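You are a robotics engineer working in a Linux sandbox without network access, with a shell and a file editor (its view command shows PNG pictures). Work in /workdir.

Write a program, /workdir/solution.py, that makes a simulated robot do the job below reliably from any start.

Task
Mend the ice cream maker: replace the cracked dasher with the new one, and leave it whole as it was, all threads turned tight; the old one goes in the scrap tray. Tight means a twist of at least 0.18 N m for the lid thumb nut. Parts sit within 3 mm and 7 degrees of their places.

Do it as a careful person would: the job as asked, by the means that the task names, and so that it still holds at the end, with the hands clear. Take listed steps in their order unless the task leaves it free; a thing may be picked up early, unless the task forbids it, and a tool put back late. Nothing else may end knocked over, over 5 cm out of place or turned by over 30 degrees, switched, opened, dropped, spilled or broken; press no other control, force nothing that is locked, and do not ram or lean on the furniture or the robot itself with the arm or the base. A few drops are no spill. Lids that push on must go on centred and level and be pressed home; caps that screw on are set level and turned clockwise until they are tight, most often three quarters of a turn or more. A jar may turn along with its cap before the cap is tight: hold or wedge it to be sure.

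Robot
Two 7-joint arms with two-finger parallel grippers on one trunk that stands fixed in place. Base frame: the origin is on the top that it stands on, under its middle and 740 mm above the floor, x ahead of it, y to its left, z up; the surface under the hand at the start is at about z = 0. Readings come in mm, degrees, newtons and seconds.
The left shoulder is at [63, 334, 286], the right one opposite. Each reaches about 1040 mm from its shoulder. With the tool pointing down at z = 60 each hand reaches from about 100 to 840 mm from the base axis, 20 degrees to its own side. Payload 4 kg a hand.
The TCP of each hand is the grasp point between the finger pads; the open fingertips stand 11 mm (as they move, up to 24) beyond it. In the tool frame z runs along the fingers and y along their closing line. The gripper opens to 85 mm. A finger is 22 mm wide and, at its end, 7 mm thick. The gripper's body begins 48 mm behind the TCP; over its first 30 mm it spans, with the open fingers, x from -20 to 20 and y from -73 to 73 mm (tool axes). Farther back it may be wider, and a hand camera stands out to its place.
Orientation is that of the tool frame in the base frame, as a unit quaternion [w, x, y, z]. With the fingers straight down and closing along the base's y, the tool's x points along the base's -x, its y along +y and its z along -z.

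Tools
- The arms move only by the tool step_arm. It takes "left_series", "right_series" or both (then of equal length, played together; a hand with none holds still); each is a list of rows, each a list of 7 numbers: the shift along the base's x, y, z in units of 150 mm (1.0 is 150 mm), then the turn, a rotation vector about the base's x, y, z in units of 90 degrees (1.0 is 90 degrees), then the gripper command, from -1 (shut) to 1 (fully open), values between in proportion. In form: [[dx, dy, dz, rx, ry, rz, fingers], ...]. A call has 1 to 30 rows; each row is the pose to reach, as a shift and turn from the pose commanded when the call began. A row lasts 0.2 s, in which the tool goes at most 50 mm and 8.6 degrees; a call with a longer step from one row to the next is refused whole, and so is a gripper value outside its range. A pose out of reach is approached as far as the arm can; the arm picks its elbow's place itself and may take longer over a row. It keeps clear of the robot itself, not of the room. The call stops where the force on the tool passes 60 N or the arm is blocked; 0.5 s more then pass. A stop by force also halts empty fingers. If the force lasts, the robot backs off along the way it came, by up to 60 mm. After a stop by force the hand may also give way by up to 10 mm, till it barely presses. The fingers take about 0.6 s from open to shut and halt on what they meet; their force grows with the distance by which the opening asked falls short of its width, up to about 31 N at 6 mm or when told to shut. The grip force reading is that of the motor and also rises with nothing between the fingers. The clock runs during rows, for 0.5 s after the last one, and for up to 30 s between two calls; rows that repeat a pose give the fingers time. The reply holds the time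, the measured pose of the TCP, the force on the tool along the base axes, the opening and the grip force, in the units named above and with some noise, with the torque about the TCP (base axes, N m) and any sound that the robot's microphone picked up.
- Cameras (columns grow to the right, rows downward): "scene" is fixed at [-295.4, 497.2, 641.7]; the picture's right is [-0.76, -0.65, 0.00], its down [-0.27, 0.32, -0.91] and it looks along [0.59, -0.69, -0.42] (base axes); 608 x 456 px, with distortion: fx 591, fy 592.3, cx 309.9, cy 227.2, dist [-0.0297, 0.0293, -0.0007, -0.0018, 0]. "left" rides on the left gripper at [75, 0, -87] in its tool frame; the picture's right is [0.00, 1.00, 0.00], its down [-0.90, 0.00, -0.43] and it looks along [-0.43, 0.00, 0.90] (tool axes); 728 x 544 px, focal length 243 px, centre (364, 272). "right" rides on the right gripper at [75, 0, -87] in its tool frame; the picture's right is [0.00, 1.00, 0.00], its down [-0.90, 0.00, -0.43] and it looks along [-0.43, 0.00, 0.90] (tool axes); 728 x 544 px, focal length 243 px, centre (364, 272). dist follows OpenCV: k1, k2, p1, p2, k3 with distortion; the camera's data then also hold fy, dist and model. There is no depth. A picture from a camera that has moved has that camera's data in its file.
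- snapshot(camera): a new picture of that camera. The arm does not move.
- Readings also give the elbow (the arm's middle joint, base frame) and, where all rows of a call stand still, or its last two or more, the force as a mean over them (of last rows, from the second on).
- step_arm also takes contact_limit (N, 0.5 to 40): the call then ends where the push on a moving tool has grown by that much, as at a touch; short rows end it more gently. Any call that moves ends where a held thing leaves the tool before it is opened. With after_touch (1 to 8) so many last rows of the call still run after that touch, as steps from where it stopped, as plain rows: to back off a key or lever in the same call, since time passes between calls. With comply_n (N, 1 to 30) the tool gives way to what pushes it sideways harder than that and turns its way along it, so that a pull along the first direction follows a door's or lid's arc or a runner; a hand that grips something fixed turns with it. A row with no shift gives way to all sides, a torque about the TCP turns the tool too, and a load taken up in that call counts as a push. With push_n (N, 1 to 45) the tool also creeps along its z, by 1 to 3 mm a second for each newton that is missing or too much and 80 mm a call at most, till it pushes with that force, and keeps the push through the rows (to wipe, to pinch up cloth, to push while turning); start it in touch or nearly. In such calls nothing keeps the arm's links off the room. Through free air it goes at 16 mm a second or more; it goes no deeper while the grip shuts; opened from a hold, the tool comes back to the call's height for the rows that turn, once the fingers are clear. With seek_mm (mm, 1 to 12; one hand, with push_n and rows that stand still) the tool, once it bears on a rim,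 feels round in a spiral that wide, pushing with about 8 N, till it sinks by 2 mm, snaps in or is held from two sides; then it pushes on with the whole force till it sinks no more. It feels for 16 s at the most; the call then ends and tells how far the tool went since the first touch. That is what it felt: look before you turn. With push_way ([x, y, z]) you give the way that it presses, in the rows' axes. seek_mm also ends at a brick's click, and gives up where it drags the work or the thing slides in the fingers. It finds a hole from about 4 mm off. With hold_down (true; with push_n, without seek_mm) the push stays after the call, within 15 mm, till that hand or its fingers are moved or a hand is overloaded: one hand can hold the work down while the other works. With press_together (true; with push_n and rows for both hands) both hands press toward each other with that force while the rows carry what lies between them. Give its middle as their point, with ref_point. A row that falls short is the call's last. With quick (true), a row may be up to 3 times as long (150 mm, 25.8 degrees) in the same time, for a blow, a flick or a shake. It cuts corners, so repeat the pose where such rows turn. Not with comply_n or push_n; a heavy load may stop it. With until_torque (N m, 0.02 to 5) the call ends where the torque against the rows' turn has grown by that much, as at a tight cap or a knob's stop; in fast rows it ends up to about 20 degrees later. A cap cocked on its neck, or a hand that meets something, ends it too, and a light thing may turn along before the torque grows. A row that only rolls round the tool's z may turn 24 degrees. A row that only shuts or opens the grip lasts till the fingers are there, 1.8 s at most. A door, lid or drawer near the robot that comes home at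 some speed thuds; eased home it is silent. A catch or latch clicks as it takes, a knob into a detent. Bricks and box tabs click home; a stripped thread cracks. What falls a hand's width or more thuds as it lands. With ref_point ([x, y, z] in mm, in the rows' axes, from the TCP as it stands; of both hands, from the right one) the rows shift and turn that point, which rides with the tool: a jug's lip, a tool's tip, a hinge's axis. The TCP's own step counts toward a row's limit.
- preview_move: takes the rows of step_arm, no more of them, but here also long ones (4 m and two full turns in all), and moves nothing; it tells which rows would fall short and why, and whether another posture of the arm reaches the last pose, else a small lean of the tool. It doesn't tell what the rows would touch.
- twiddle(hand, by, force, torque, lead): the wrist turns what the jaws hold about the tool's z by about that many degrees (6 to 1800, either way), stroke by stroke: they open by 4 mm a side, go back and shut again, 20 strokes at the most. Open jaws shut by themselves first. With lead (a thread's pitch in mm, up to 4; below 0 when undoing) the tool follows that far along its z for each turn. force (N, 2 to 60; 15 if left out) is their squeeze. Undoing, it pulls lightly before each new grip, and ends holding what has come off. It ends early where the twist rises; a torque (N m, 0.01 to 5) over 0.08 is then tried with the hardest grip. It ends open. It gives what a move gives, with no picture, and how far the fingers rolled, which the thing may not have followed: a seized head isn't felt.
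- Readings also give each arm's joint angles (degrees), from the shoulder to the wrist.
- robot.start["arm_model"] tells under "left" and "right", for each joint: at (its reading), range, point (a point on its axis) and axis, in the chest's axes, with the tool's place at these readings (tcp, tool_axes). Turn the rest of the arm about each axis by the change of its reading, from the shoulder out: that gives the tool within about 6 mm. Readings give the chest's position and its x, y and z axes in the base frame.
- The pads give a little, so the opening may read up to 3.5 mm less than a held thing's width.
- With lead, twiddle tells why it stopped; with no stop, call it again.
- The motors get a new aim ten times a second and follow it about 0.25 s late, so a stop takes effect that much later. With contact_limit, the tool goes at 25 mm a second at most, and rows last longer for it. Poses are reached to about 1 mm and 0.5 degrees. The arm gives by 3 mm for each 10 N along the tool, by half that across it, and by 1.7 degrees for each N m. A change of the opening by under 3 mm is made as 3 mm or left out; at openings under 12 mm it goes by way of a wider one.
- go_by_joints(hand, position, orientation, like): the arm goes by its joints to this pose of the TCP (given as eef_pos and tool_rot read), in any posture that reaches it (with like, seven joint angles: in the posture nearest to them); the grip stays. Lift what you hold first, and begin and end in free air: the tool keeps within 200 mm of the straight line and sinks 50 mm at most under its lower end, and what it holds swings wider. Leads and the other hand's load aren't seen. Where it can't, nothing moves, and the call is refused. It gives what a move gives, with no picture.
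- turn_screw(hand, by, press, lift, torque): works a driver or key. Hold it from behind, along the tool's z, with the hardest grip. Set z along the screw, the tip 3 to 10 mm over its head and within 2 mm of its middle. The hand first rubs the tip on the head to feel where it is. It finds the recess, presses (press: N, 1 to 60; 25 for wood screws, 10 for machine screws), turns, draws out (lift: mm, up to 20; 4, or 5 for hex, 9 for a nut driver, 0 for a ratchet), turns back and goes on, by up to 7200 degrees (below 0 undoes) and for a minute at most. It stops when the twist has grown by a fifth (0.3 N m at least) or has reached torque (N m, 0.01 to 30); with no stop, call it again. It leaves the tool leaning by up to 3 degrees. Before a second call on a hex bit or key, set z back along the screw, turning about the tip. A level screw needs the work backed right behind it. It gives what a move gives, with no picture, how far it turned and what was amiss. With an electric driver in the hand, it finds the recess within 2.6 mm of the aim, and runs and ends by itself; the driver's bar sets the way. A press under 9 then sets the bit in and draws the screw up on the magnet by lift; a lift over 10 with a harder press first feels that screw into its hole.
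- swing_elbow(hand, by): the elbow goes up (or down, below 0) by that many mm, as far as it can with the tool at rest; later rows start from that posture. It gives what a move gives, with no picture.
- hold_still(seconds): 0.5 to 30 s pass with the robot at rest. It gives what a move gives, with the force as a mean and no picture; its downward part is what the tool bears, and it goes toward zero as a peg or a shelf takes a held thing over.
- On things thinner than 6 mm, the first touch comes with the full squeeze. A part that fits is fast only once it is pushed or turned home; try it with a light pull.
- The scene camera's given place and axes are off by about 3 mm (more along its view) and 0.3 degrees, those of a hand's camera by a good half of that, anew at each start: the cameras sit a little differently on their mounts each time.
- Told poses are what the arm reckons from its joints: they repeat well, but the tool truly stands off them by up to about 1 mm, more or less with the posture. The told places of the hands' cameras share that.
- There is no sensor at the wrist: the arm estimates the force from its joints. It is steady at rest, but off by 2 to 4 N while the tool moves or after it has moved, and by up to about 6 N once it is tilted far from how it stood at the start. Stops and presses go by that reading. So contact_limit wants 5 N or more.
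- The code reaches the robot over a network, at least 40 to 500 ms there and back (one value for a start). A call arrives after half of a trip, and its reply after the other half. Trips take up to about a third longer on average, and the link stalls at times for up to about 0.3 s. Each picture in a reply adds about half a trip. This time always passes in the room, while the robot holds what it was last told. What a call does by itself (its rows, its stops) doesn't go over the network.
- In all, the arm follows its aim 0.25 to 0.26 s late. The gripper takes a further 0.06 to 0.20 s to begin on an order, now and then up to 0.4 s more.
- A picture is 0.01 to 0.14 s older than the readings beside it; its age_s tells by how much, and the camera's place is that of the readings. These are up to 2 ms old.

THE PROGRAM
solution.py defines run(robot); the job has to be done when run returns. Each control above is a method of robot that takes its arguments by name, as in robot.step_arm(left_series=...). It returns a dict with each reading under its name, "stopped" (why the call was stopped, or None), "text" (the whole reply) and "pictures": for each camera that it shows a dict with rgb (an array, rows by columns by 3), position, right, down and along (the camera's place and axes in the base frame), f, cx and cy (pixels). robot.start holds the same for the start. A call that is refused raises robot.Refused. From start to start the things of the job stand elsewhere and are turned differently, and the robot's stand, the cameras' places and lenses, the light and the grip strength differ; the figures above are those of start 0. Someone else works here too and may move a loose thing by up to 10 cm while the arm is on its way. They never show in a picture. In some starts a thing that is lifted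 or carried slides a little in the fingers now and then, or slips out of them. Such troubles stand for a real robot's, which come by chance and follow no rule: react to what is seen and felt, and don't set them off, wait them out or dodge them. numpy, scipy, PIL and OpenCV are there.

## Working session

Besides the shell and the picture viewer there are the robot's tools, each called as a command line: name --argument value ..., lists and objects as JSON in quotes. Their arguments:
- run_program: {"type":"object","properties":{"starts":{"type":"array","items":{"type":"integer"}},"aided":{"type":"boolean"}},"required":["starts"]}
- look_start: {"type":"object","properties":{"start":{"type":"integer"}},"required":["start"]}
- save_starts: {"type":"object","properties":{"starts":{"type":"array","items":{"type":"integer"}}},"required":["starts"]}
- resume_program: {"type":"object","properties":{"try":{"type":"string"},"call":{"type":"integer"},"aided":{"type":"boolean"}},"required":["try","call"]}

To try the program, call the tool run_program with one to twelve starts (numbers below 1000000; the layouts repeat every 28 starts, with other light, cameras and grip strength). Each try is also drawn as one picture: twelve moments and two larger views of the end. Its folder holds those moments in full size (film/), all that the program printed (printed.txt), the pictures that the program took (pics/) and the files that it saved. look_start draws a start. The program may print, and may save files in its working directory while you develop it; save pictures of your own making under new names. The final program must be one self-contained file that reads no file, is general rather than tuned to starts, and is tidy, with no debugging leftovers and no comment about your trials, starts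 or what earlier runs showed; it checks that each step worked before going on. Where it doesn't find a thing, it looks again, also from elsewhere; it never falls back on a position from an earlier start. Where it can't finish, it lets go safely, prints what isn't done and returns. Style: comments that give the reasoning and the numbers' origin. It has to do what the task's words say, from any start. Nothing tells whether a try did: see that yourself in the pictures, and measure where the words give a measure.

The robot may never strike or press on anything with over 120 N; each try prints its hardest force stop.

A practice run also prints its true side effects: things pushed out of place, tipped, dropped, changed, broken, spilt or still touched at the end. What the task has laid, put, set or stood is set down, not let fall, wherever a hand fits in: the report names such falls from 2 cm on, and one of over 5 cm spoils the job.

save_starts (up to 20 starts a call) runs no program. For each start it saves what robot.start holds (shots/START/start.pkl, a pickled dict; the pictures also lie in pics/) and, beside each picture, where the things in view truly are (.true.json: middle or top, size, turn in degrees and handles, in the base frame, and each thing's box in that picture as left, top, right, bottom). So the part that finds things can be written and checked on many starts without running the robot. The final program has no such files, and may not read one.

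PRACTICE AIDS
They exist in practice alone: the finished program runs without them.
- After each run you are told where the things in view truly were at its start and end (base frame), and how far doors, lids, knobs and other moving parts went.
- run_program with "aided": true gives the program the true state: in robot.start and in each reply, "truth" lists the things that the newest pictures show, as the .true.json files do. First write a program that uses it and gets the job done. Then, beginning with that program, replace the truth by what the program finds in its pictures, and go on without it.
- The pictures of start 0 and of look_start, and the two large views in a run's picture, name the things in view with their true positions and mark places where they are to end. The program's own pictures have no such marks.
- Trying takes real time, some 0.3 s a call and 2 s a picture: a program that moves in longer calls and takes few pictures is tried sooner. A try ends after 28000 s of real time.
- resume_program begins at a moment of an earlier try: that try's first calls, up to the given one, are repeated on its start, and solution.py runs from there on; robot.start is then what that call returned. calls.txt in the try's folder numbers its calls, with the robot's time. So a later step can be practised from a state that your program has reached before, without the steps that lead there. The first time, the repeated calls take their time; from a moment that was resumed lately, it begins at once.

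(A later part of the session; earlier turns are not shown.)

```bash
cd /workdir; mkdir -p dev; cat > dev/lay.py <<'E'
import json,pickle,glob
def truth(s):
    T={}
    for c in ('scene','left','right'):
        for t in json.load(open(f'/workdir/shots/{s}/pics/000_{c}.true.json'))['things']:
            k=t['name']
            L=T.setdefault(k,[])
            key=t.get('centre',t.get('top'))
            if not any(o.get('centre',o.get('top'))==key for o in L): L.append(t)
    return T
if __name__=='__main__':
  for s in range(28):
    T=truth(s); d=pickle.load(open(f'/workdir/shots/{s}/start.pkl','rb'))
    print('---',s,d['left_eef_pos'],d['right_eef_pos'],d['chest position'],d['pictures']['scene']['position'],d['pictures']['scene']['rgb'].shape,d['pictures']['scene']['f'],d['pictures']['left']['rgb'].shape,d['pictures']['left']['f'])
    for k in sorted(T):
        for t in T[k]:
            if k!='scrap': print('   ',k,t['centre'],t['size'],t['yaw'],t['foot_top_z'])
E
python3 dev/lay.py
```

```text
--- 0 [459.6, -19.6, 387.8] [419.7, -465.8, 390.8] [-0.2, 0.1, 285.8] [-295.4  497.2  641.7] (456, 608, 3) 591.0 (544, 728, 3) 242.7
    cracked dasher [248.0, -164.0, 94.0] [96.0, 10.0, 152.0] -35.0 [18.0, 170.0]
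    dasher holder [214.0, -418.0, 11.0] [110.0, 70.0, 21.0] -71.0 [0.0, 21.0]
    ice cream crank [267.0, -177.0, 176.0] [77.0, 32.0, 46.0] -35.0 [153.0, 199.0]
    ice cream leaflet [588.0, -223.0, 133.0] [420.0, 193.0, 265.0] -96.0 [0.0, 265.0]
    ice cream lid [248.0, -164.0, 134.0] [204.0, 140.0, 38.0] -35.0 [115.0, 153.0]
    ice cream tub [248.0, -164.0, 68.0] [204.0, 140.0, 135.0] -35.0 [0.0, 135.0]
    lid thumb nut [176.0, -114.0, 132.0] [28.0, 28.0, 21.0] -35.0 [121.0, 142.0]
    lid thumb nut [321.0, -214.0, 132.0] [28.0, 28.0, 21.0] -35.0 [121.0, 142.0]
    new dasher [214.0, -418.0, 82.0] [96.0, 10.0, 152.0] -71.0 [6.0, 158.0]
    scrap tray [379.0, 134.0, 15.0] [200.0, 140.0, 30.0] -61.0 [0.0, 30.0]
--- 1 [352.9, 130.5, 373.1] [476.6, -262.7, 335.2] [0.1, 0.1, 285.8] [  63.9 -100.8 1035.7] (456, 608, 3) 408.7 (544, 728, 3) 242.7
    cracked dasher [292.0, -105.0, 94.0] [96.0, 10.0, 152.0] -21.0 [18.0, 170.0]
    dasher holder [306.0, -304.0, 11.0] [110.0, 70.0, 21.0] -76.0 [0.0, 21.0]
    ice cream crank [313.0, -113.0, 176.0] [77.0, 32.0, 46.0] -21.0 [153.0, 199.0]
    ice cream leaflet [572.0, -176.0, 133.0] [420.0, 193.0, 265.0] -99.0 [0.0, 265.0]
    ice cream lid [292.0, -105.0, 134.0] [204.0, 140.0, 38.0] -21.0 [115.0, 153.0]
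    ice cream tub [292.0, -105.0, 68.0] [204.0, 140.0, 135.0] -21.0 [0.0, 135.0]
    lid thumb nut [210.0, -73.0, 132.0] [28.0, 28.0, 21.0] -21.0 [121.0, 142.0]
    lid thumb nut [374.0, -136.0, 132.0] [28.0, 28.0, 21.0] -21.0 [121.0, 142.0]
    new dasher [306.0, -304.0, 82.0] [96.0, 10.0, 152.0] -76.0 [6.0, 158.0]
    scrap tray [550.0, 187.0, 15.0] [200.0, 140.0, 30.0] -52.0 [0.0, 30.0]
--- 2 [456.7, 53.9, 374.7] [376.5, -264.3, 374.2] [-0.2, -0.1, 285.7] [-564.5  530.2 1503. ] (456, 608, 3) 591.0 (544, 728, 3) 242.7
    cracked dasher [221.0, -120.0, 94.0] [96.0, 10.0, 152.0] -142.0 [18.0, 170.0]
    dasher holder [245.0, -358.0, 11.0] [110.0, 70.0, 21.0] -86.0 [0.0, 21.0]
    ice cream crank [203.0, -133.0, 176.0] [77.0, 32.0, 46.0] -142.0 [153.0, 199.0]
    ice cream leaflet [579.0, -226.0, 133.0] [420.0, 193.0, 265.0] -80.0 [0.0, 265.0]
    ice cream lid [221.0, -120.0, 134.0] [204.0, 140.0, 38.0] -142.0 [115.0, 153.0]
    ice cream tub [221.0, -120.0, 68.0] [204.0, 140.0, 135.0] -142.0 [0.0, 135.0]
    lid thumb nut [291.0, -66.0, 132.0] [28.0, 28.0, 21.0] -142.0 [121.0, 142.0]
    lid thumb nut [152.0, -173.0, 132.0] [28.0, 28.0, 21.0] -142.0 [121.0, 142.0]
    new dasher [245.0, -358.0, 82.0] [96.0, 10.0, 152.0] -86.0 [6.0, 158.0]
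    scrap tray [337.0, 133.0, 15.0] [200.0, 140.0, 30.0] -113.0 [0.0, 30.0]
--- 3 [458.3, 34.7, 404.2] [346.8, -301.7, 356.4] [-0.1, 0.1, 285.8] [-179.8  366.9  713.7] (456, 608, 3) 568.9 (544, 728, 3) 242.7
    cracked dasher [330.0, -184.0, 94.0] [96.0, 10.0, 152.0] -105.0 [18.0, 170.0]
    dasher holder [193.0, -469.0, 11.0] [110.0, 70.0, 21.0] -104.0 [0.0, 21.0]
    ice cream crank [324.0, -206.0, 176.0] [77.0, 32.0, 46.0] -105.0 [153.0, 199.0]
    ice cream leaflet [623.0, -120.0, 133.0] [420.0, 193.0, 265.0] -92.0 [0.0, 265.0]
    ice cream lid [330.0, -184.0, 134.0] [204.0, 140.0, 38.0] -105.0 [115.0, 153.0]
    ice cream tub [330.0, -184.0, 68.0] [204.0, 140.0, 135.0] -105.0 [0.0, 135.0]
    lid thumb nut [353.0, -99.0, 132.0] [28.0, 28.0, 21.0] -105.0 [121.0, 142.0]
    lid thumb nut [307.0, -269.0, 132.0] [28.0, 28.0, 21.0] -105.0 [121.0, 142.0]
    new dasher [193.0, -469.0, 82.0] [96.0, 10.0, 152.0] -104.0 [6.0, 158.0]
    scrap tray [319.0, 99.0, 15.0] [200.0, 140.0, 30.0] -99.0 [0.0, 30.0]
--- 4 [454.1, -76.5, 368.1] [403.7, -598.4, 317.6] [-0.0, 0.1, 285.8] [-461.8  530.   955.1] (456, 608, 3) 591.0 (544, 728, 3) 242.7
    cracked dasher [232.0, -245.0, 94.0] [96.0, 10.0, 152.0] -90.0 [18.0, 170.0]
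    dasher holder [362.0, -325.0, 11.0] [110.0, 70.0, 21.0] -87.0 [0.0, 21.0]
    ice cream crank [231.0, -268.0, 176.0] [77.0, 32.0, 46.0] -90.0 [153.0, 199.0]
    ice cream leaflet [599.0, -292.0, 133.0] [420.0, 193.0, 265.0] -92.0 [0.0, 265.0]
    ice cream lid [232.0, -245.0, 134.0] [204.0, 140.0, 38.0] -90.0 [115.0, 153.0]
    ice cream tub [232.0, -245.0, 68.0] [204.0, 140.0, 135.0] -90.0 [0.0, 135.0]
    lid thumb nut [232.0, -157.0, 132.0] [28.0, 28.0, 21.0] -90.0 [121.0, 142.0]
    lid thumb nut [231.0, -333.0, 132.0] [28.0, 28.0, 21.0] -90.0 [121.0, 142.0]
    new dasher [362.0, -325.0, 82.0] [96.0, 10.0, 152.0] -87.0 [6.0, 158.0]
--- 5 [456.1, 59.3, 404.8] [428.1, -392.0, 310.6] [0.1, 0.0, 285.8] [   2.2   60.2 1013.5] (456, 608, 3) 446.5 (544, 728, 3) 242.7
    cracked dasher [294.0, -157.0, 94.0] [96.0, 10.0, 152.0] -109.0 [18.0, 170.0]
    dasher holder [337.0, -387.0, 11.0] [110.0, 70.0, 21.0] -129.0 [0.0, 21.0]
    ice cream crank [287.0, -179.0, 176.0] [77.0, 32.0, 46.0] -109.0 [153.0, 199.0]
    ice cream leaflet [588.0, -165.0, 133.0] [420.0, 193.0, 265.0] -103.0 [0.0, 265.0]
    ice cream lid [294.0, -157.0, 134.0] [204.0, 140.0, 38.0] -109.0 [115.0, 153.0]
    ice cream tub [294.0, -157.0, 68.0] [204.0, 140.0, 135.0] -109.0 [0.0, 135.0]
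    lid thumb nut [322.0, -74.0, 132.0] [28.0, 28.0, 21.0] -109.0 [121.0, 142.0]
    lid thumb nut [266.0, -241.0, 132.0] [28.0, 28.0, 21.0] -109.0 [121.0, 142.0]
    new dasher [337.0, -387.0, 82.0] [96.0, 10.0, 152.0] -129.0 [6.0, 158.0]
    scrap tray [277.0, 136.0, 15.0] [200.0, 140.0, 30.0] -56.0 [0.0, 30.0]
--- 6 [543.0, -30.5, 326.6] [392.3, -376.3, 297.1] [0.1, -0.0, 285.8] [-185.7 -511.   818.5] (456, 608, 3) 540.1 (544, 728, 3) 242.7
    cracked dasher [263.0, -194.0, 94.0] [96.0, 10.0, 152.0] -127.0 [18.0, 170.0]
    dasher holder [242.0, -398.0, 11.0] [110.0, 70.0, 21.0] -115.0 [0.0, 21.0]
    ice cream crank [249.0, -212.0, 176.0] [77.0, 32.0, 46.0] -127.0 [153.0, 199.0]
    ice cream leaflet [538.0, -245.0, 133.0] [420.0, 193.0, 265.0] -101.0 [0.0, 265.0]
    ice cream lid [263.0, -194.0, 134.0] [204.0, 140.0, 38.0] -127.0 [115.0, 153.0]
    ice cream tub [263.0, -194.0, 68.0] [204.0, 140.0, 135.0] -127.0 [0.0, 135.0]
    lid thumb nut [315.0, -123.0, 132.0] [28.0, 28.0, 21.0] -127.0 [121.0, 142.0]
    lid thumb nut [210.0, -264.0, 132.0] [28.0, 28.0, 21.0] -127.0 [121.0, 142.0]
    new dasher [242.0, -398.0, 82.0] [96.0, 10.0, 152.0] -115.0 [6.0, 158.0]
--- 7 [435.9, 325.3, 308.8] [373.7, -48.2, 340.6] [0.1, 0.0, 285.7] [1124.1  536.9  638.3] (456, 608, 3) 526.9 (544, 728, 3) 242.7
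    cracked dasher [409.0, 186.0, 94.0] [96.0, 10.0, 152.0] -174.0 [18.0, 170.0]
    dasher holder [278.0, 35.0, 11.0] [110.0, 70.0, 21.0] -177.0 [0.0, 21.0]
    ice cream crank [386.0, 184.0, 176.0] [77.0, 32.0, 46.0] -174.0 [153.0, 199.0]
    ice cream leaflet [550.0, -277.0, 133.0] [420.0, 193.0, 265.0] 171.0 [0.0, 265.0]
    ice cream lid [409.0, 186.0, 134.0] [204.0, 140.0, 38.0] -174.0 [115.0, 153.0]
    ice cream tub [409.0, 186.0, 68.0] [204.0, 140.0, 135.0] -174.0 [0.0, 135.0]
    lid thumb nut [497.0, 195.0, 132.0] [28.0, 28.0, 21.0] -174.0 [121.0, 142.0]
    lid thumb nut [321.0, 177.0, 132.0] [28.0, 28.0, 21.0] -174.0 [121.0, 142.0]
    new dasher [278.0, 35.0, 82.0] [96.0, 10.0, 152.0] -177.0 [6.0, 158.0]
    scrap tray [531.0, -22.0, 15.0] [200.0, 140.0, 30.0] -162.0 [0.0, 30.0]
--- 8 [459.1, -18.6, 397.5] [331.3, -318.7, 383.1] [0.0, -0.1, 285.9] [-140.7  351.2  621.2] (456, 608, 3) 497.9 (544, 728, 3) 242.7
    cracked dasher [405.0, -223.0, 94.0] [96.0, 10.0, 152.0] -92.0 [18.0, 170.0]
    dasher holder [302.0, -470.0, 11.0] [110.0, 70.0, 21.0] -62.0 [0.0, 21.0]
    ice cream crank [405.0, -246.0, 176.0] [77.0, 32.0, 46.0] -92.0 [153.0, 199.0]
    ice cream leaflet [629.0, -208.0, 133.0] [420.0, 193.0, 265.0] -86.0 [0.0, 265.0]
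    ice cream lid [405.0, -223.0, 134.0] [204.0, 140.0, 38.0] -92.0 [115.0, 153.0]
    ice cream tub [405.0, -223.0, 68.0] [204.0, 140.0, 135.0] -92.0 [0.0, 135.0]
    lid thumb nut [408.0, -135.0, 132.0] [28.0, 28.0, 21.0] -92.0 [121.0, 142.0]
    lid thumb nut [402.0, -311.0, 132.0] [28.0, 28.0, 21.0] -92.0 [121.0, 142.0]
    new dasher [302.0, -470.0, 82.0] [96.0, 10.0, 152.0] -62.0 [6.0, 158.0]
    scrap tray [344.0, 12.0, 15.0] [200.0, 140.0, 30.0] -92.0 [0.0, 30.0]
--- 9 [414.2, 199.4, 376.1] [431.8, -158.0, 304.7] [-0.1, 0.1, 285.8] [-482.3 -744.4  913.8] (456, 608, 3) 591.0 (544, 728, 3) 242.7
    cracked dasher [308.0, -78.0, 94.0] [96.0, 10.0, 152.0] -113.0 [18.0, 170.0]
    ice cream crank [299.0, -99.0, 176.0] [77.0, 32.0, 46.0] -113.0 [153.0, 199.0]
    ice cream leaflet [576.0, -170.0, 133.0] [420.0, 193.0, 265.0] -102.0 [0.0, 265.0]
    ice cream lid [308.0, -78.0, 134.0] [204.0, 140.0, 38.0] -113.0 [115.0, 153.0]
    ice cream tub [308.0, -78.0, 68.0] [204.0, 140.0, 135.0] -113.0 [0.0, 135.0]
    lid thumb nut [342.0, 3.0, 132.0] [28.0, 28.0, 21.0] -113.0 [121.0, 142.0]
    lid thumb nut [274.0, -159.0, 132.0] [28.0, 28.0, 21.0] -113.0 [121.0, 142.0]
    new dasher [196.0, -417.0, 82.0] [96.0, 10.0, 152.0] -110.0 [6.0, 158.0]
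    scrap tray [403.0, 193.0, 15.0] [200.0, 140.0, 30.0] -107.0 [0.0, 30.0]
--- 10 [457.8, 43.3, 380.4] [315.4, -204.5, 404.0] [0.0, -0.1, 285.8] [ 656.7 -662.7  831.6] (456, 608, 3) 437.1 (544, 728, 3) 242.7
    cracked dasher [439.0, -168.0, 94.0] [96.0, 10.0, 152.0] -98.0 [18.0, 170.0]
    ice cream crank [436.0, -191.0, 176.0] [77.0, 32.0, 46.0] -98.0 [153.0, 199.0]
    ice cream leaflet [629.0, 43.0, 133.0] [420.0, 193.0, 265.0] -43.0 [0.0, 265.0]
    ice cream lid [439.0, -168.0, 134.0] [204.0, 140.0, 38.0] -98.0 [115.0, 153.0]
    ice cream tub [439.0, -168.0, 68.0] [204.0, 140.0, 135.0] -98.0 [0.0, 135.0]
    lid thumb nut [451.0, -81.0, 132.0] [28.0, 28.0, 21.0] -98.0 [121.0, 142.0]
    lid thumb nut [427.0, -256.0, 132.0] [28.0, 28.0, 21.0] -98.0 [121.0, 142.0]
    new dasher [451.0, -497.0, 82.0] [96.0, 10.0, 152.0] -74.0 [6.0, 158.0]
    scrap tray [245.0, 71.0, 15.0] [200.0, 140.0, 30.0] -66.0 [0.0, 30.0]
--- 11 [543.2, -19.3, 303.9] [342.9, -528.2, 383.7] [-0.1, 0.2, 285.7] [ -78.2 -764.6  739.1] (456, 608, 3) 466.0 (544, 728, 3) 242.7
    cracked dasher [369.0, -401.0, 94.0] [96.0, 10.0, 152.0] -73.0 [18.0, 170.0]
    dasher holder [106.0, -487.0, 11.0] [110.0, 70.0, 21.0] -106.0 [0.0, 21.0]
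    ice cream crank [376.0, -423.0, 176.0] [77.0, 32.0, 46.0] -73.0 [153.0, 199.0]
    ice cream leaflet [631.0, -186.0, 133.0] [420.0, 193.0, 265.0] -92.0 [0.0, 265.0]
    ice cream lid [369.0, -401.0, 134.0] [204.0, 140.0, 38.0] -73.0 [115.0, 153.0]
    ice cream tub [369.0, -401.0, 68.0] [204.0, 140.0, 135.0] -73.0 [0.0, 135.0]
    lid thumb nut [344.0, -317.0, 132.0] [28.0, 28.0, 21.0] -73.0 [121.0, 142.0]
    lid thumb nut [395.0, -486.0, 132.0] [28.0, 28.0, 21.0] -73.0 [121.0, 142.0]
    new dasher [106.0, -487.0, 82.0] [96.0, 10.0, 152.0] -106.0 [6.0, 158.0]
    scrap tray [337.0, -142.0, 15.0] [200.0, 140.0, 30.0] 98.0 [0.0, 30.0]
--- 12 [542.2, -36.5, 331.1] [463.6, -527.1, 303.5] [-0.1, 0.1, 285.6] [ -24.7 -823.7  729.9] (456, 608, 3) 472.4 (544, 728, 3) 242.7
    cracked dasher [283.0, -307.0, 94.0] [96.0, 10.0, 152.0] -159.0 [18.0, 170.0]
    dasher holder [144.0, -518.0, 11.0] [110.0, 70.0, 21.0] -88.0 [0.0, 21.0]
    ice cream crank [262.0, -315.0, 176.0] [77.0, 32.0, 46.0] -159.0 [153.0, 199.0]
    ice cream leaflet [588.0, -205.0, 133.0] [420.0, 193.0, 265.0] -82.0 [0.0, 265.0]
    ice cream lid [283.0, -307.0, 134.0] [204.0, 140.0, 38.0] -159.0 [115.0, 153.0]
    ice cream tub [283.0, -307.0, 68.0] [204.0, 140.0, 135.0] -159.0 [0.0, 135.0]
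    lid thumb nut [365.0, -275.0, 132.0] [28.0, 28.0, 21.0] -159.0 [121.0, 142.0]
    lid thumb nut [201.0, -338.0, 132.0] [28.0, 28.0, 21.0] -159.0 [121.0, 142.0]
    new dasher [144.0, -518.0, 82.0] [96.0, 10.0, 152.0] -88.0 [6.0, 158.0]
    scrap tray [278.0, -69.0, 15.0] [200.0, 140.0, 30.0] -97.0 [0.0, 30.0]
--- 13 [542.9, 24.3, 296.3] [429.5, -408.4, 360.6] [-0.1, 0.1, 285.8] [-123.3  370.9  822.6] (456, 608, 3) 437.6 (544, 728, 3) 242.7
    cracked dasher [223.0, -149.0, 94.0] [96.0, 10.0, 152.0] -76.0 [18.0, 170.0]
    dasher holder [236.0, -366.0, 11.0] [110.0, 70.0, 21.0] -55.0 [0.0, 21.0]
    ice cream crank [229.0, -171.0, 176.0] [77.0, 32.0, 46.0] -76.0 [153.0, 199.0]
    ice cream leaflet [628.0, -168.0, 133.0] [420.0, 193.0, 265.0] -94.0 [0.0, 265.0]
    ice cream lid [223.0, -149.0, 134.0] [204.0, 140.0, 38.0] -76.0 [115.0, 153.0]
    ice cream tub [223.0, -149.0, 68.0] [204.0, 140.0, 135.0] -76.0 [0.0, 135.0]
    lid thumb nut [203.0, -64.0, 132.0] [28.0, 28.0, 21.0] -76.0 [121.0, 142.0]
    lid thumb nut [244.0, -235.0, 132.0] [28.0, 28.0, 21.0] -76.0 [121.0, 142.0]
    new dasher [236.0, -366.0, 82.0] [96.0, 10.0, 152.0] -55.0 [6.0, 158.0]
    scrap tray [325.0, 120.0, 15.0] [200.0, 140.0, 30.0] -118.0 [0.0, 30.0]
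--- 14 [363.7, 97.1, 386.4] [356.4, -289.9, 360.4] [0.1, -0.1, 285.8] [-102.8  160.8 1327.7] (456, 608, 3) 591.0 (544, 728, 3) 242.7
    cracked dasher [365.0, -149.0, 94.0] [96.0, 10.0, 152.0] -164.0 [18.0, 170.0]
    dasher holder [336.0, -422.0, 11.0] [110.0, 70.0, 21.0] -110.0 [0.0, 21.0]
    ice cream crank [343.0, -155.0, 176.0] [77.0, 32.0, 46.0] -164.0 [153.0, 199.0]
    ice cream leaflet [617.0, -198.0, 133.0] [420.0, 193.0, 265.0] -91.0 [0.0, 265.0]
    ice cream lid [365.0, -149.0, 134.0] [204.0, 140.0, 38.0] -164.0 [115.0, 153.0]
    ice cream tub [365.0, -149.0, 68.0] [204.0, 140.0, 135.0] -164.0 [0.0, 135.0]
    lid thumb nut [450.0, -125.0, 132.0] [28.0, 28.0, 21.0] -164.0 [121.0, 142.0]
    lid thumb nut [281.0, -173.0, 132.0] [28.0, 28.0, 21.0] -164.0 [121.0, 142.0]
    new dasher [336.0, -422.0, 82.0] [96.0, 10.0, 152.0] -110.0 [6.0, 158.0]
    scrap tray [410.0, 152.0, 15.0] [200.0, 140.0, 30.0] -127.0 [0.0, 30.0]
--- 15 [543.0, 17.2, 298.3] [406.7, -360.6, 341.7] [0.1, -0.0, 285.7] [-551.   752.2 1348.4] (456, 608, 3) 591.0 (544, 728, 3) 242.7
    cracked dasher [246.0, -167.0, 94.0] [96.0, 10.0, 152.0] -152.0 [18.0, 170.0]
    dasher holder [390.0, -413.0, 11.0] [110.0, 70.0, 21.0] -62.0 [0.0, 21.0]
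    ice cream crank [226.0, -177.0, 176.0] [77.0, 32.0, 46.0] -152.0 [153.0, 199.0]
    ice cream leaflet [633.0, -216.0, 133.0] [420.0, 193.0, 265.0] -77.0 [0.0, 265.0]
    ice cream lid [246.0, -167.0, 134.0] [204.0, 140.0, 38.0] -152.0 [115.0, 153.0]
    ice cream tub [246.0, -167.0, 68.0] [204.0, 140.0, 135.0] -152.0 [0.0, 135.0]
    lid thumb nut [323.0, -125.0, 132.0] [28.0, 28.0, 21.0] -152.0 [121.0, 142.0]
    lid thumb nut [168.0, -208.0, 132.0] [28.0, 28.0, 21.0] -152.0 [121.0, 142.0]
    new dasher [390.0, -413.0, 82.0] [96.0, 10.0, 152.0] -62.0 [6.0, 158.0]
    scrap tray [521.0, 189.0, 15.0] [200.0, 140.0, 30.0] -78.0 [0.0, 30.0]
--- 16 [370.1, 67.3, 391.2] [467.2, -278.1, 305.2] [-0.1, -0.1, 285.8] [-324.3  276.9  749.4] (456, 608, 3) 581.5 (544, 728, 3) 242.7
    cracked dasher [240.0, -137.0, 94.0] [96.0, 10.0, 152.0] -80.0 [18.0, 170.0]
    dasher holder [241.0, -328.0, 11.0] [110.0, 70.0, 21.0] -107.0 [0.0, 21.0]
    ice cream crank [244.0, -159.0, 176.0] [77.0, 32.0, 46.0] -80.0 [153.0, 199.0]
    ice cream leaflet [531.0, -175.0, 133.0] [420.0, 193.0, 265.0] -72.0 [0.0, 265.0]
    ice cream lid [240.0, -137.0, 134.0] [204.0, 140.0, 38.0] -80.0 [115.0, 153.0]
    ice cream tub [240.0, -137.0, 68.0] [204.0, 140.0, 135.0] -80.0 [0.0, 135.0]
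    lid thumb nut [225.0, -50.0, 132.0] [28.0, 28.0, 21.0] -80.0 [121.0, 142.0]
    lid thumb nut [255.0, -223.0, 132.0] [28.0, 28.0, 21.0] -80.0 [121.0, 142.0]
    new dasher [241.0, -328.0, 82.0] [96.0, 10.0, 152.0] -107.0 [6.0, 158.0]
    scrap tray [465.0, 196.0, 15.0] [200.0, 140.0, 30.0] -107.0 [0.0, 30.0]
--- 17 [541.8, 44.5, 334.3] [368.1, -276.0, 332.3] [-0.1, 0.0, 285.8] [-210.5  365.3  700.6] (456, 608, 3) 591.0 (544, 728, 3) 242.7
    cracked dasher [312.0, -168.0, 94.0] [96.0, 10.0, 152.0] -112.0 [18.0, 170.0]
    dasher holder [399.0, -411.0, 11.0] [110.0, 70.0, 21.0] -88.0 [0.0, 21.0]
    ice cream crank [304.0, -189.0, 176.0] [77.0, 32.0, 46.0] -112.0 [153.0, 199.0]
    ice cream leaflet [590.0, -267.0, 133.0] [420.0, 193.0, 265.0] -80.0 [0.0, 265.0]
    ice cream lid [312.0, -168.0, 134.0] [204.0, 140.0, 38.0] -112.0 [115.0, 153.0]
    ice cream tub [312.0, -168.0, 68.0] [204.0, 140.0, 135.0] -112.0 [0.0, 135.0]
    lid thumb nut [345.0, -86.0, 132.0] [28.0, 28.0, 21.0] -112.0 [121.0, 142.0]
    lid thumb nut [280.0, -249.0, 132.0] [28.0, 28.0, 21.0] -112.0 [121.0, 142.0]
    new dasher [399.0, -411.0, 82.0] [96.0, 10.0, 152.0] -88.0 [6.0, 158.0]
    scrap tray [495.0, 130.0, 15.0] [200.0, 140.0, 30.0] -87.0 [0.0, 30.0]
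--- 18 [456.3, -54.8, 404.9] [421.7, -464.1, 375.5] [-0.1, -0.1, 285.5] [ -79.  -703.6  834.4] (456, 608, 3) 545.2 (544, 728, 3) 242.7
    cracked dasher [286.0, -247.0, 94.0] [96.0, 10.0, 152.0] -136.0 [18.0, 170.0]
    dasher holder [370.0, -525.0, 11.0] [110.0, 70.0, 21.0] -67.0 [0.0, 21.0]
    ice cream crank [270.0, -263.0, 176.0] [77.0, 32.0, 46.0] -136.0 [153.0, 199.0]
    ice cream leaflet [607.0, -275.0, 133.0] [420.0, 193.0, 265.0] -109.0 [0.0, 265.0]
    ice cream lid [286.0, -247.0, 134.0] [204.0, 140.0, 38.0] -136.0 [115.0, 153.0]
    ice cream tub [286.0, -247.0, 68.0] [204.0, 140.0, 135.0] -136.0 [0.0, 135.0]
    lid thumb nut [350.0, -186.0, 132.0] [28.0, 28.0, 21.0] -136.0 [121.0, 142.0]
    lid thumb nut [223.0, -308.0, 132.0] [28.0, 28.0, 21.0] -136.0 [121.0, 142.0]
    new dasher [370.0, -525.0, 82.0] [96.0, 10.0, 152.0] -67.0 [6.0, 158.0]
--- 19 [367.0, 82.1, 376.8] [376.0, -264.4, 391.5] [0.2, 0.0, 285.8] [2.0000e-01 9.5700e+01 1.0356e+03] (456, 608, 3) 487.6 (544, 728, 3) 242.7
    cracked dasher [317.0, -168.0, 94.0] [96.0, 10.0, 152.0] -61.0 [18.0, 170.0]
    dasher holder [285.0, -412.0, 11.0] [110.0, 70.0, 21.0] -65.0 [0.0, 21.0]
    ice cream crank [328.0, -187.0, 176.0] [77.0, 32.0, 46.0] -61.0 [153.0, 199.0]
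    ice cream leaflet [646.0, -158.0, 133.0] [420.0, 193.0, 265.0] -84.0 [0.0, 265.0]
    ice cream lid [317.0, -168.0, 134.0] [204.0, 140.0, 38.0] -61.0 [115.0, 153.0]
    ice cream tub [317.0, -168.0, 68.0] [204.0, 140.0, 135.0] -61.0 [0.0, 135.0]
    lid thumb nut [274.0, -91.0, 132.0] [28.0, 28.0, 21.0] -61.0 [121.0, 142.0]
    lid thumb nut [360.0, -244.0, 132.0] [28.0, 28.0, 21.0] -61.0 [121.0, 142.0]
    new dasher [285.0, -412.0, 82.0] [96.0, 10.0, 152.0] -65.0 [6.0, 158.0]
    scrap tray [313.0, 196.0, 15.0] [200.0, 140.0, 30.0] -112.0 [0.0, 30.0]
--- 20 [356.3, 121.5, 374.1] [358.9, -113.8, 362.1] [-0.1, 0.0, 285.9] [1047.2  440.8  857.5] (456, 608, 3) 437.6 (544, 728, 3) 242.7
    cracked dasher [522.0, 12.0, 94.0] [96.0, 10.0, 152.0] 146.0 [18.0, 170.0]
    dasher holder [268.0, 167.0, 11.0] [110.0, 70.0, 21.0] 154.0 [0.0, 21.0]
    ice cream crank [503.0, 24.0, 176.0] [77.0, 32.0, 46.0] 146.0 [153.0, 199.0]
    ice cream leaflet [469.0, -239.0, 133.0] [420.0, 193.0, 265.0] 178.0 [0.0, 265.0]
    ice cream lid [522.0, 12.0, 134.0] [204.0, 140.0, 38.0] 146.0 [115.0, 153.0]
    ice cream tub [522.0, 12.0, 68.0] [204.0, 140.0, 135.0] 146.0 [0.0, 135.0]
    lid thumb nut [594.0, -38.0, 132.0] [28.0, 28.0, 21.0] 146.0 [121.0, 142.0]
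    lid thumb nut [449.0, 61.0, 132.0] [28.0, 28.0, 21.0] 146.0 [121.0, 142.0]
    new dasher [268.0, 167.0, 82.0] [96.0, 10.0, 152.0] 154.0 [6.0, 158.0]
--- 21 [413.3, 201.2, 366.6] [349.6, -139.0, 399.3] [0.0, -0.2, 285.9] [1023.8  594.   713.7] (456, 608, 3) 481.6 (544, 728, 3) 242.7
    cracked dasher [529.0, 43.0, 94.0] [96.0, 10.0, 152.0] 138.0 [18.0, 170.0]
    dasher holder [256.0, 144.0, 11.0] [110.0, 70.0, 21.0] -178.0 [0.0, 21.0]
    ice cream crank [512.0, 59.0, 176.0] [77.0, 32.0, 46.0] 138.0 [153.0, 199.0]
    ice cream leaflet [489.0, -263.0, 133.0] [420.0, 193.0, 265.0] -175.0 [0.0, 265.0]
    ice cream lid [529.0, 43.0, 134.0] [204.0, 140.0, 38.0] 138.0 [115.0, 153.0]
    ice cream tub [529.0, 43.0, 68.0] [204.0, 140.0, 135.0] 138.0 [0.0, 135.0]
    lid thumb nut [594.0, -15.0, 132.0] [28.0, 28.0, 21.0] 138.0 [121.0, 142.0]
    lid thumb nut [463.0, 102.0, 132.0] [28.0, 28.0, 21.0] 138.0 [121.0, 142.0]
    new dasher [256.0, 144.0, 82.0] [96.0, 10.0, 152.0] -178.0 [6.0, 158.0]
--- 22 [538.6, 72.4, 319.6] [392.6, -240.3, 365.8] [0.1, -0.1, 285.8] [-224.8  382.5  736.6] (456, 608, 3) 589.2 (544, 728, 3) 242.7
    cracked dasher [193.0, -121.0, 94.0] [96.0, 10.0, 152.0] -126.0 [18.0, 170.0]
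    dasher holder [205.0, -397.0, 11.0] [110.0, 70.0, 21.0] -125.0 [0.0, 21.0]
    ice cream crank [180.0, -139.0, 176.0] [77.0, 32.0, 46.0] -126.0 [153.0, 199.0]
    ice cream leaflet [476.0, -254.0, 133.0] [420.0, 193.0, 265.0] -92.0 [0.0, 265.0]
    ice cream lid [193.0, -121.0, 134.0] [204.0, 140.0, 38.0] -126.0 [115.0, 153.0]
    ice cream tub [193.0, -121.0, 68.0] [204.0, 140.0, 135.0] -126.0 [0.0, 135.0]
    lid thumb nut [245.0, -50.0, 132.0] [28.0, 28.0, 21.0] -126.0 [121.0, 142.0]
    lid thumb nut [141.0, -191.0, 132.0] [28.0, 28.0, 21.0] -126.0 [121.0, 142.0]
    new dasher [205.0, -397.0, 82.0] [96.0, 10.0, 152.0] -125.0 [6.0, 158.0]
    scrap tray [338.0, 141.0, 15.0] [200.0, 140.0, 30.0] -100.0 [0.0, 30.0]
--- 23 [397.3, 231.6, 357.2] [359.1, -112.5, 388.1] [0.1, -0.1, 285.7] [   4.2  -30.9 1082.4] (456, 608, 3) 589.1 (544, 728, 3) 242.7
    cracked dasher [212.0, -60.0, 94.0] [96.0, 10.0, 152.0] -140.0 [18.0, 170.0]
    ice cream crank [195.0, -74.0, 176.0] [77.0, 32.0, 46.0] -140.0 [153.0, 199.0]
    ice cream leaflet [511.0, -179.0, 133.0] [420.0, 193.0, 265.0] -96.0 [0.0, 265.0]
    ice cream lid [212.0, -60.0, 134.0] [204.0, 140.0, 38.0] -140.0 [115.0, 153.0]
    ice cream tub [212.0, -60.0, 68.0] [204.0, 140.0, 135.0] -140.0 [0.0, 135.0]
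    lid thumb nut [279.0, -3.0, 132.0] [28.0, 28.0, 21.0] -140.0 [121.0, 142.0]
    lid thumb nut [145.0, -116.0, 132.0] [28.0, 28.0, 21.0] -140.0 [121.0, 142.0]
    new dasher [313.0, -368.0, 82.0] [96.0, 10.0, 152.0] -93.0 [6.0, 158.0]
    scrap tray [445.0, 254.0, 15.0] [200.0, 140.0, 30.0] -82.0 [0.0, 30.0]
--- 24 [540.4, 57.3, 340.2] [354.4, -292.8, 381.1] [0.1, -0.0, 285.7] [-99.2 423.6 791.8] (456, 608, 3) 513.8 (544, 728, 3) 242.7
    cracked dasher [230.0, -176.0, 94.0] [96.0, 10.0, 152.0] -136.0 [18.0, 170.0]
    dasher holder [321.0, -424.0, 11.0] [110.0, 70.0, 21.0] -116.0 [0.0, 21.0]
    ice cream crank [214.0, -192.0, 176.0] [77.0, 32.0, 46.0] -136.0 [153.0, 199.0]
    ice cream leaflet [550.0, -192.0, 133.0] [420.0, 193.0, 265.0] -91.0 [0.0, 265.0]
    ice cream lid [230.0, -176.0, 134.0] [204.0, 140.0, 38.0] -136.0 [115.0, 153.0]
    ice cream tub [230.0, -176.0, 68.0] [204.0, 140.0, 135.0] -136.0 [0.0, 135.0]
    lid thumb nut [293.0, -115.0, 132.0] [28.0, 28.0, 21.0] -136.0 [121.0, 142.0]
    lid thumb nut [167.0, -237.0, 132.0] [28.0, 28.0, 21.0] -136.0 [121.0, 142.0]
    new dasher [321.0, -424.0, 82.0] [96.0, 10.0, 152.0] -116.0 [6.0, 158.0]
    scrap tray [304.0, 129.0, 15.0] [200.0, 140.0, 30.0] -126.0 [0.0, 30.0]
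--- 25 [457.9, -37.1, 402.0] [476.2, -508.3, 295.1] [-0.2, 0.2, 285.9] [-425.5  638.2  928.8] (456, 608, 3) 591.0 (544, 728, 3) 242.7
    cracked dasher [228.0, -197.0, 94.0] [96.0, 10.0, 152.0] -15.0 [18.0, 170.0]
    dasher holder [211.0, -415.0, 11.0] [110.0, 70.0, 21.0] -76.0 [0.0, 21.0]
    ice cream crank [250.0, -203.0, 176.0] [77.0, 32.0, 46.0] -15.0 [153.0, 199.0]
    ice cream leaflet [482.0, -200.0, 133.0] [420.0, 193.0, 265.0] -86.0 [0.0, 265.0]
    ice cream lid [228.0, -197.0, 134.0] [204.0, 140.0, 38.0] -15.0 [115.0, 153.0]
    ice cream tub [228.0, -197.0, 68.0] [204.0, 140.0, 135.0] -15.0 [0.0, 135.0]
    lid thumb nut [143.0, -173.0, 132.0] [28.0, 28.0, 21.0] -15.0 [121.0, 142.0]
    lid thumb nut [313.0, -220.0, 132.0] [28.0, 28.0, 21.0] -15.0 [121.0, 142.0]
    new dasher [211.0, -415.0, 82.0] [96.0, 10.0, 152.0] -76.0 [6.0, 158.0]
--- 26 [433.2, 155.1, 362.6] [418.6, -190.5, 351.5] [0.1, 0.2, 285.9] [-168.2 -503.3  844.1] (456, 608, 3) 470.1 (544, 728, 3) 242.7
    cracked dasher [288.0, -82.0, 94.0] [96.0, 10.0, 152.0] -149.0 [18.0, 170.0]
    ice cream crank [269.0, -94.0, 176.0] [77.0, 32.0, 46.0] -149.0 [153.0, 199.0]
    ice cream leaflet [538.0, 6.0, 133.0] [420.0, 193.0, 265.0] -91.0 [0.0, 265.0]
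    ice cream lid [288.0, -82.0, 134.0] [204.0, 140.0, 38.0] -149.0 [115.0, 153.0]
    ice cream tub [288.0, -82.0, 68.0] [204.0, 140.0, 135.0] -149.0 [0.0, 135.0]
    lid thumb nut [364.0, -37.0, 132.0] [28.0, 28.0, 21.0] -149.0 [121.0, 142.0]
    lid thumb nut [213.0, -127.0, 132.0] [28.0, 28.0, 21.0] -149.0 [121.0, 142.0]
    new dasher [189.0, -380.0, 82.0] [96.0, 10.0, 152.0] -127.0 [6.0, 158.0]
    scrap tray [321.0, 256.0, 15.0] [200.0, 140.0, 30.0] -90.0 [0.0, 30.0]
--- 27 [540.0, 63.1, 297.5] [445.5, -501.2, 305.7] [0.0, -0.0, 285.7] [ 30.7 393.6 898.1] (456, 608, 3) 537.1 (544, 728, 3) 242.7
    cracked dasher [317.0, -217.0, 94.0] [96.0, 10.0, 152.0] -37.0 [18.0, 170.0]
    dasher holder [243.0, -457.0, 11.0] [110.0, 70.0, 21.0] -113.0 [0.0, 21.0]
    ice cream crank [335.0, -231.0, 176.0] [77.0, 32.0, 46.0] -37.0 [153.0, 199.0]
    ice cream leaflet [590.0, -226.0, 133.0] [420.0, 193.0, 265.0] -98.0 [0.0, 265.0]
    ice cream lid [317.0, -217.0, 134.0] [204.0, 140.0, 38.0] -37.0 [115.0, 153.0]
    ice cream tub [317.0, -217.0, 68.0] [204.0, 140.0, 135.0] -37.0 [0.0, 135.0]
    lid thumb nut [247.0, -164.0, 132.0] [28.0, 28.0, 21.0] -37.0 [121.0, 142.0]
    lid thumb nut [387.0, -270.0, 132.0] [28.0, 28.0, 21.0] -37.0 [121.0, 142.0]
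    new dasher [243.0, -457.0, 82.0] [96.0, 10.0, 152.0] -113.0 [6.0, 158.0]
    scrap tray [458.0, 149.0, 15.0] [200.0, 140.0, 30.0] -73.0 [0.0, 30.0]
```

```bash
cd /workdir; cat > dev/mont.py <<'E'
import sys
from PIL import Image, ImageDraw
def mont(files,out,cols=4,w=480,labels=None):
    ims=[Image.open(f).convert('RGB') if isinstance(f,str) else Image.fromarray(f) for f in files]
    h=int(w*ims[0].height/ims[0].width)
    rows=(len(ims)+cols-1)//cols
    M=Image.new('RGB',(cols*w,rows*h))
    for i,im in enumerate(ims):
        im=im.resize((w,h),Image.LANCZOS)
        if labels: 
            d=ImageDraw.Draw(im); d.rectangle([0,0,7*len(str(labels[i]))+4,12],fill='black'); d.text((2,0),str(labels[i]),fill='yellow')
        M.paste(im,((i%cols)*w,(i//cols)*h))
    M.save(out)
if __name__=='__main__':
    mont(sys.argv[4:],sys.argv[1],int(sys.argv[2]),int(sys.argv[3]),[f[-28:] for f in sys.argv[4:]])
E
python3 dev/mont.py dev/m1.png 4 480 $(for s in $(seq 0 15); do echo shots/$s/pics/000_scene.png; done); python3 dev/mont.py dev/m2.png 4 480 $(for s in $(seq 16 27); do echo shots/$s/pics/000_scene.png; done)
```

```text
(no output)
```

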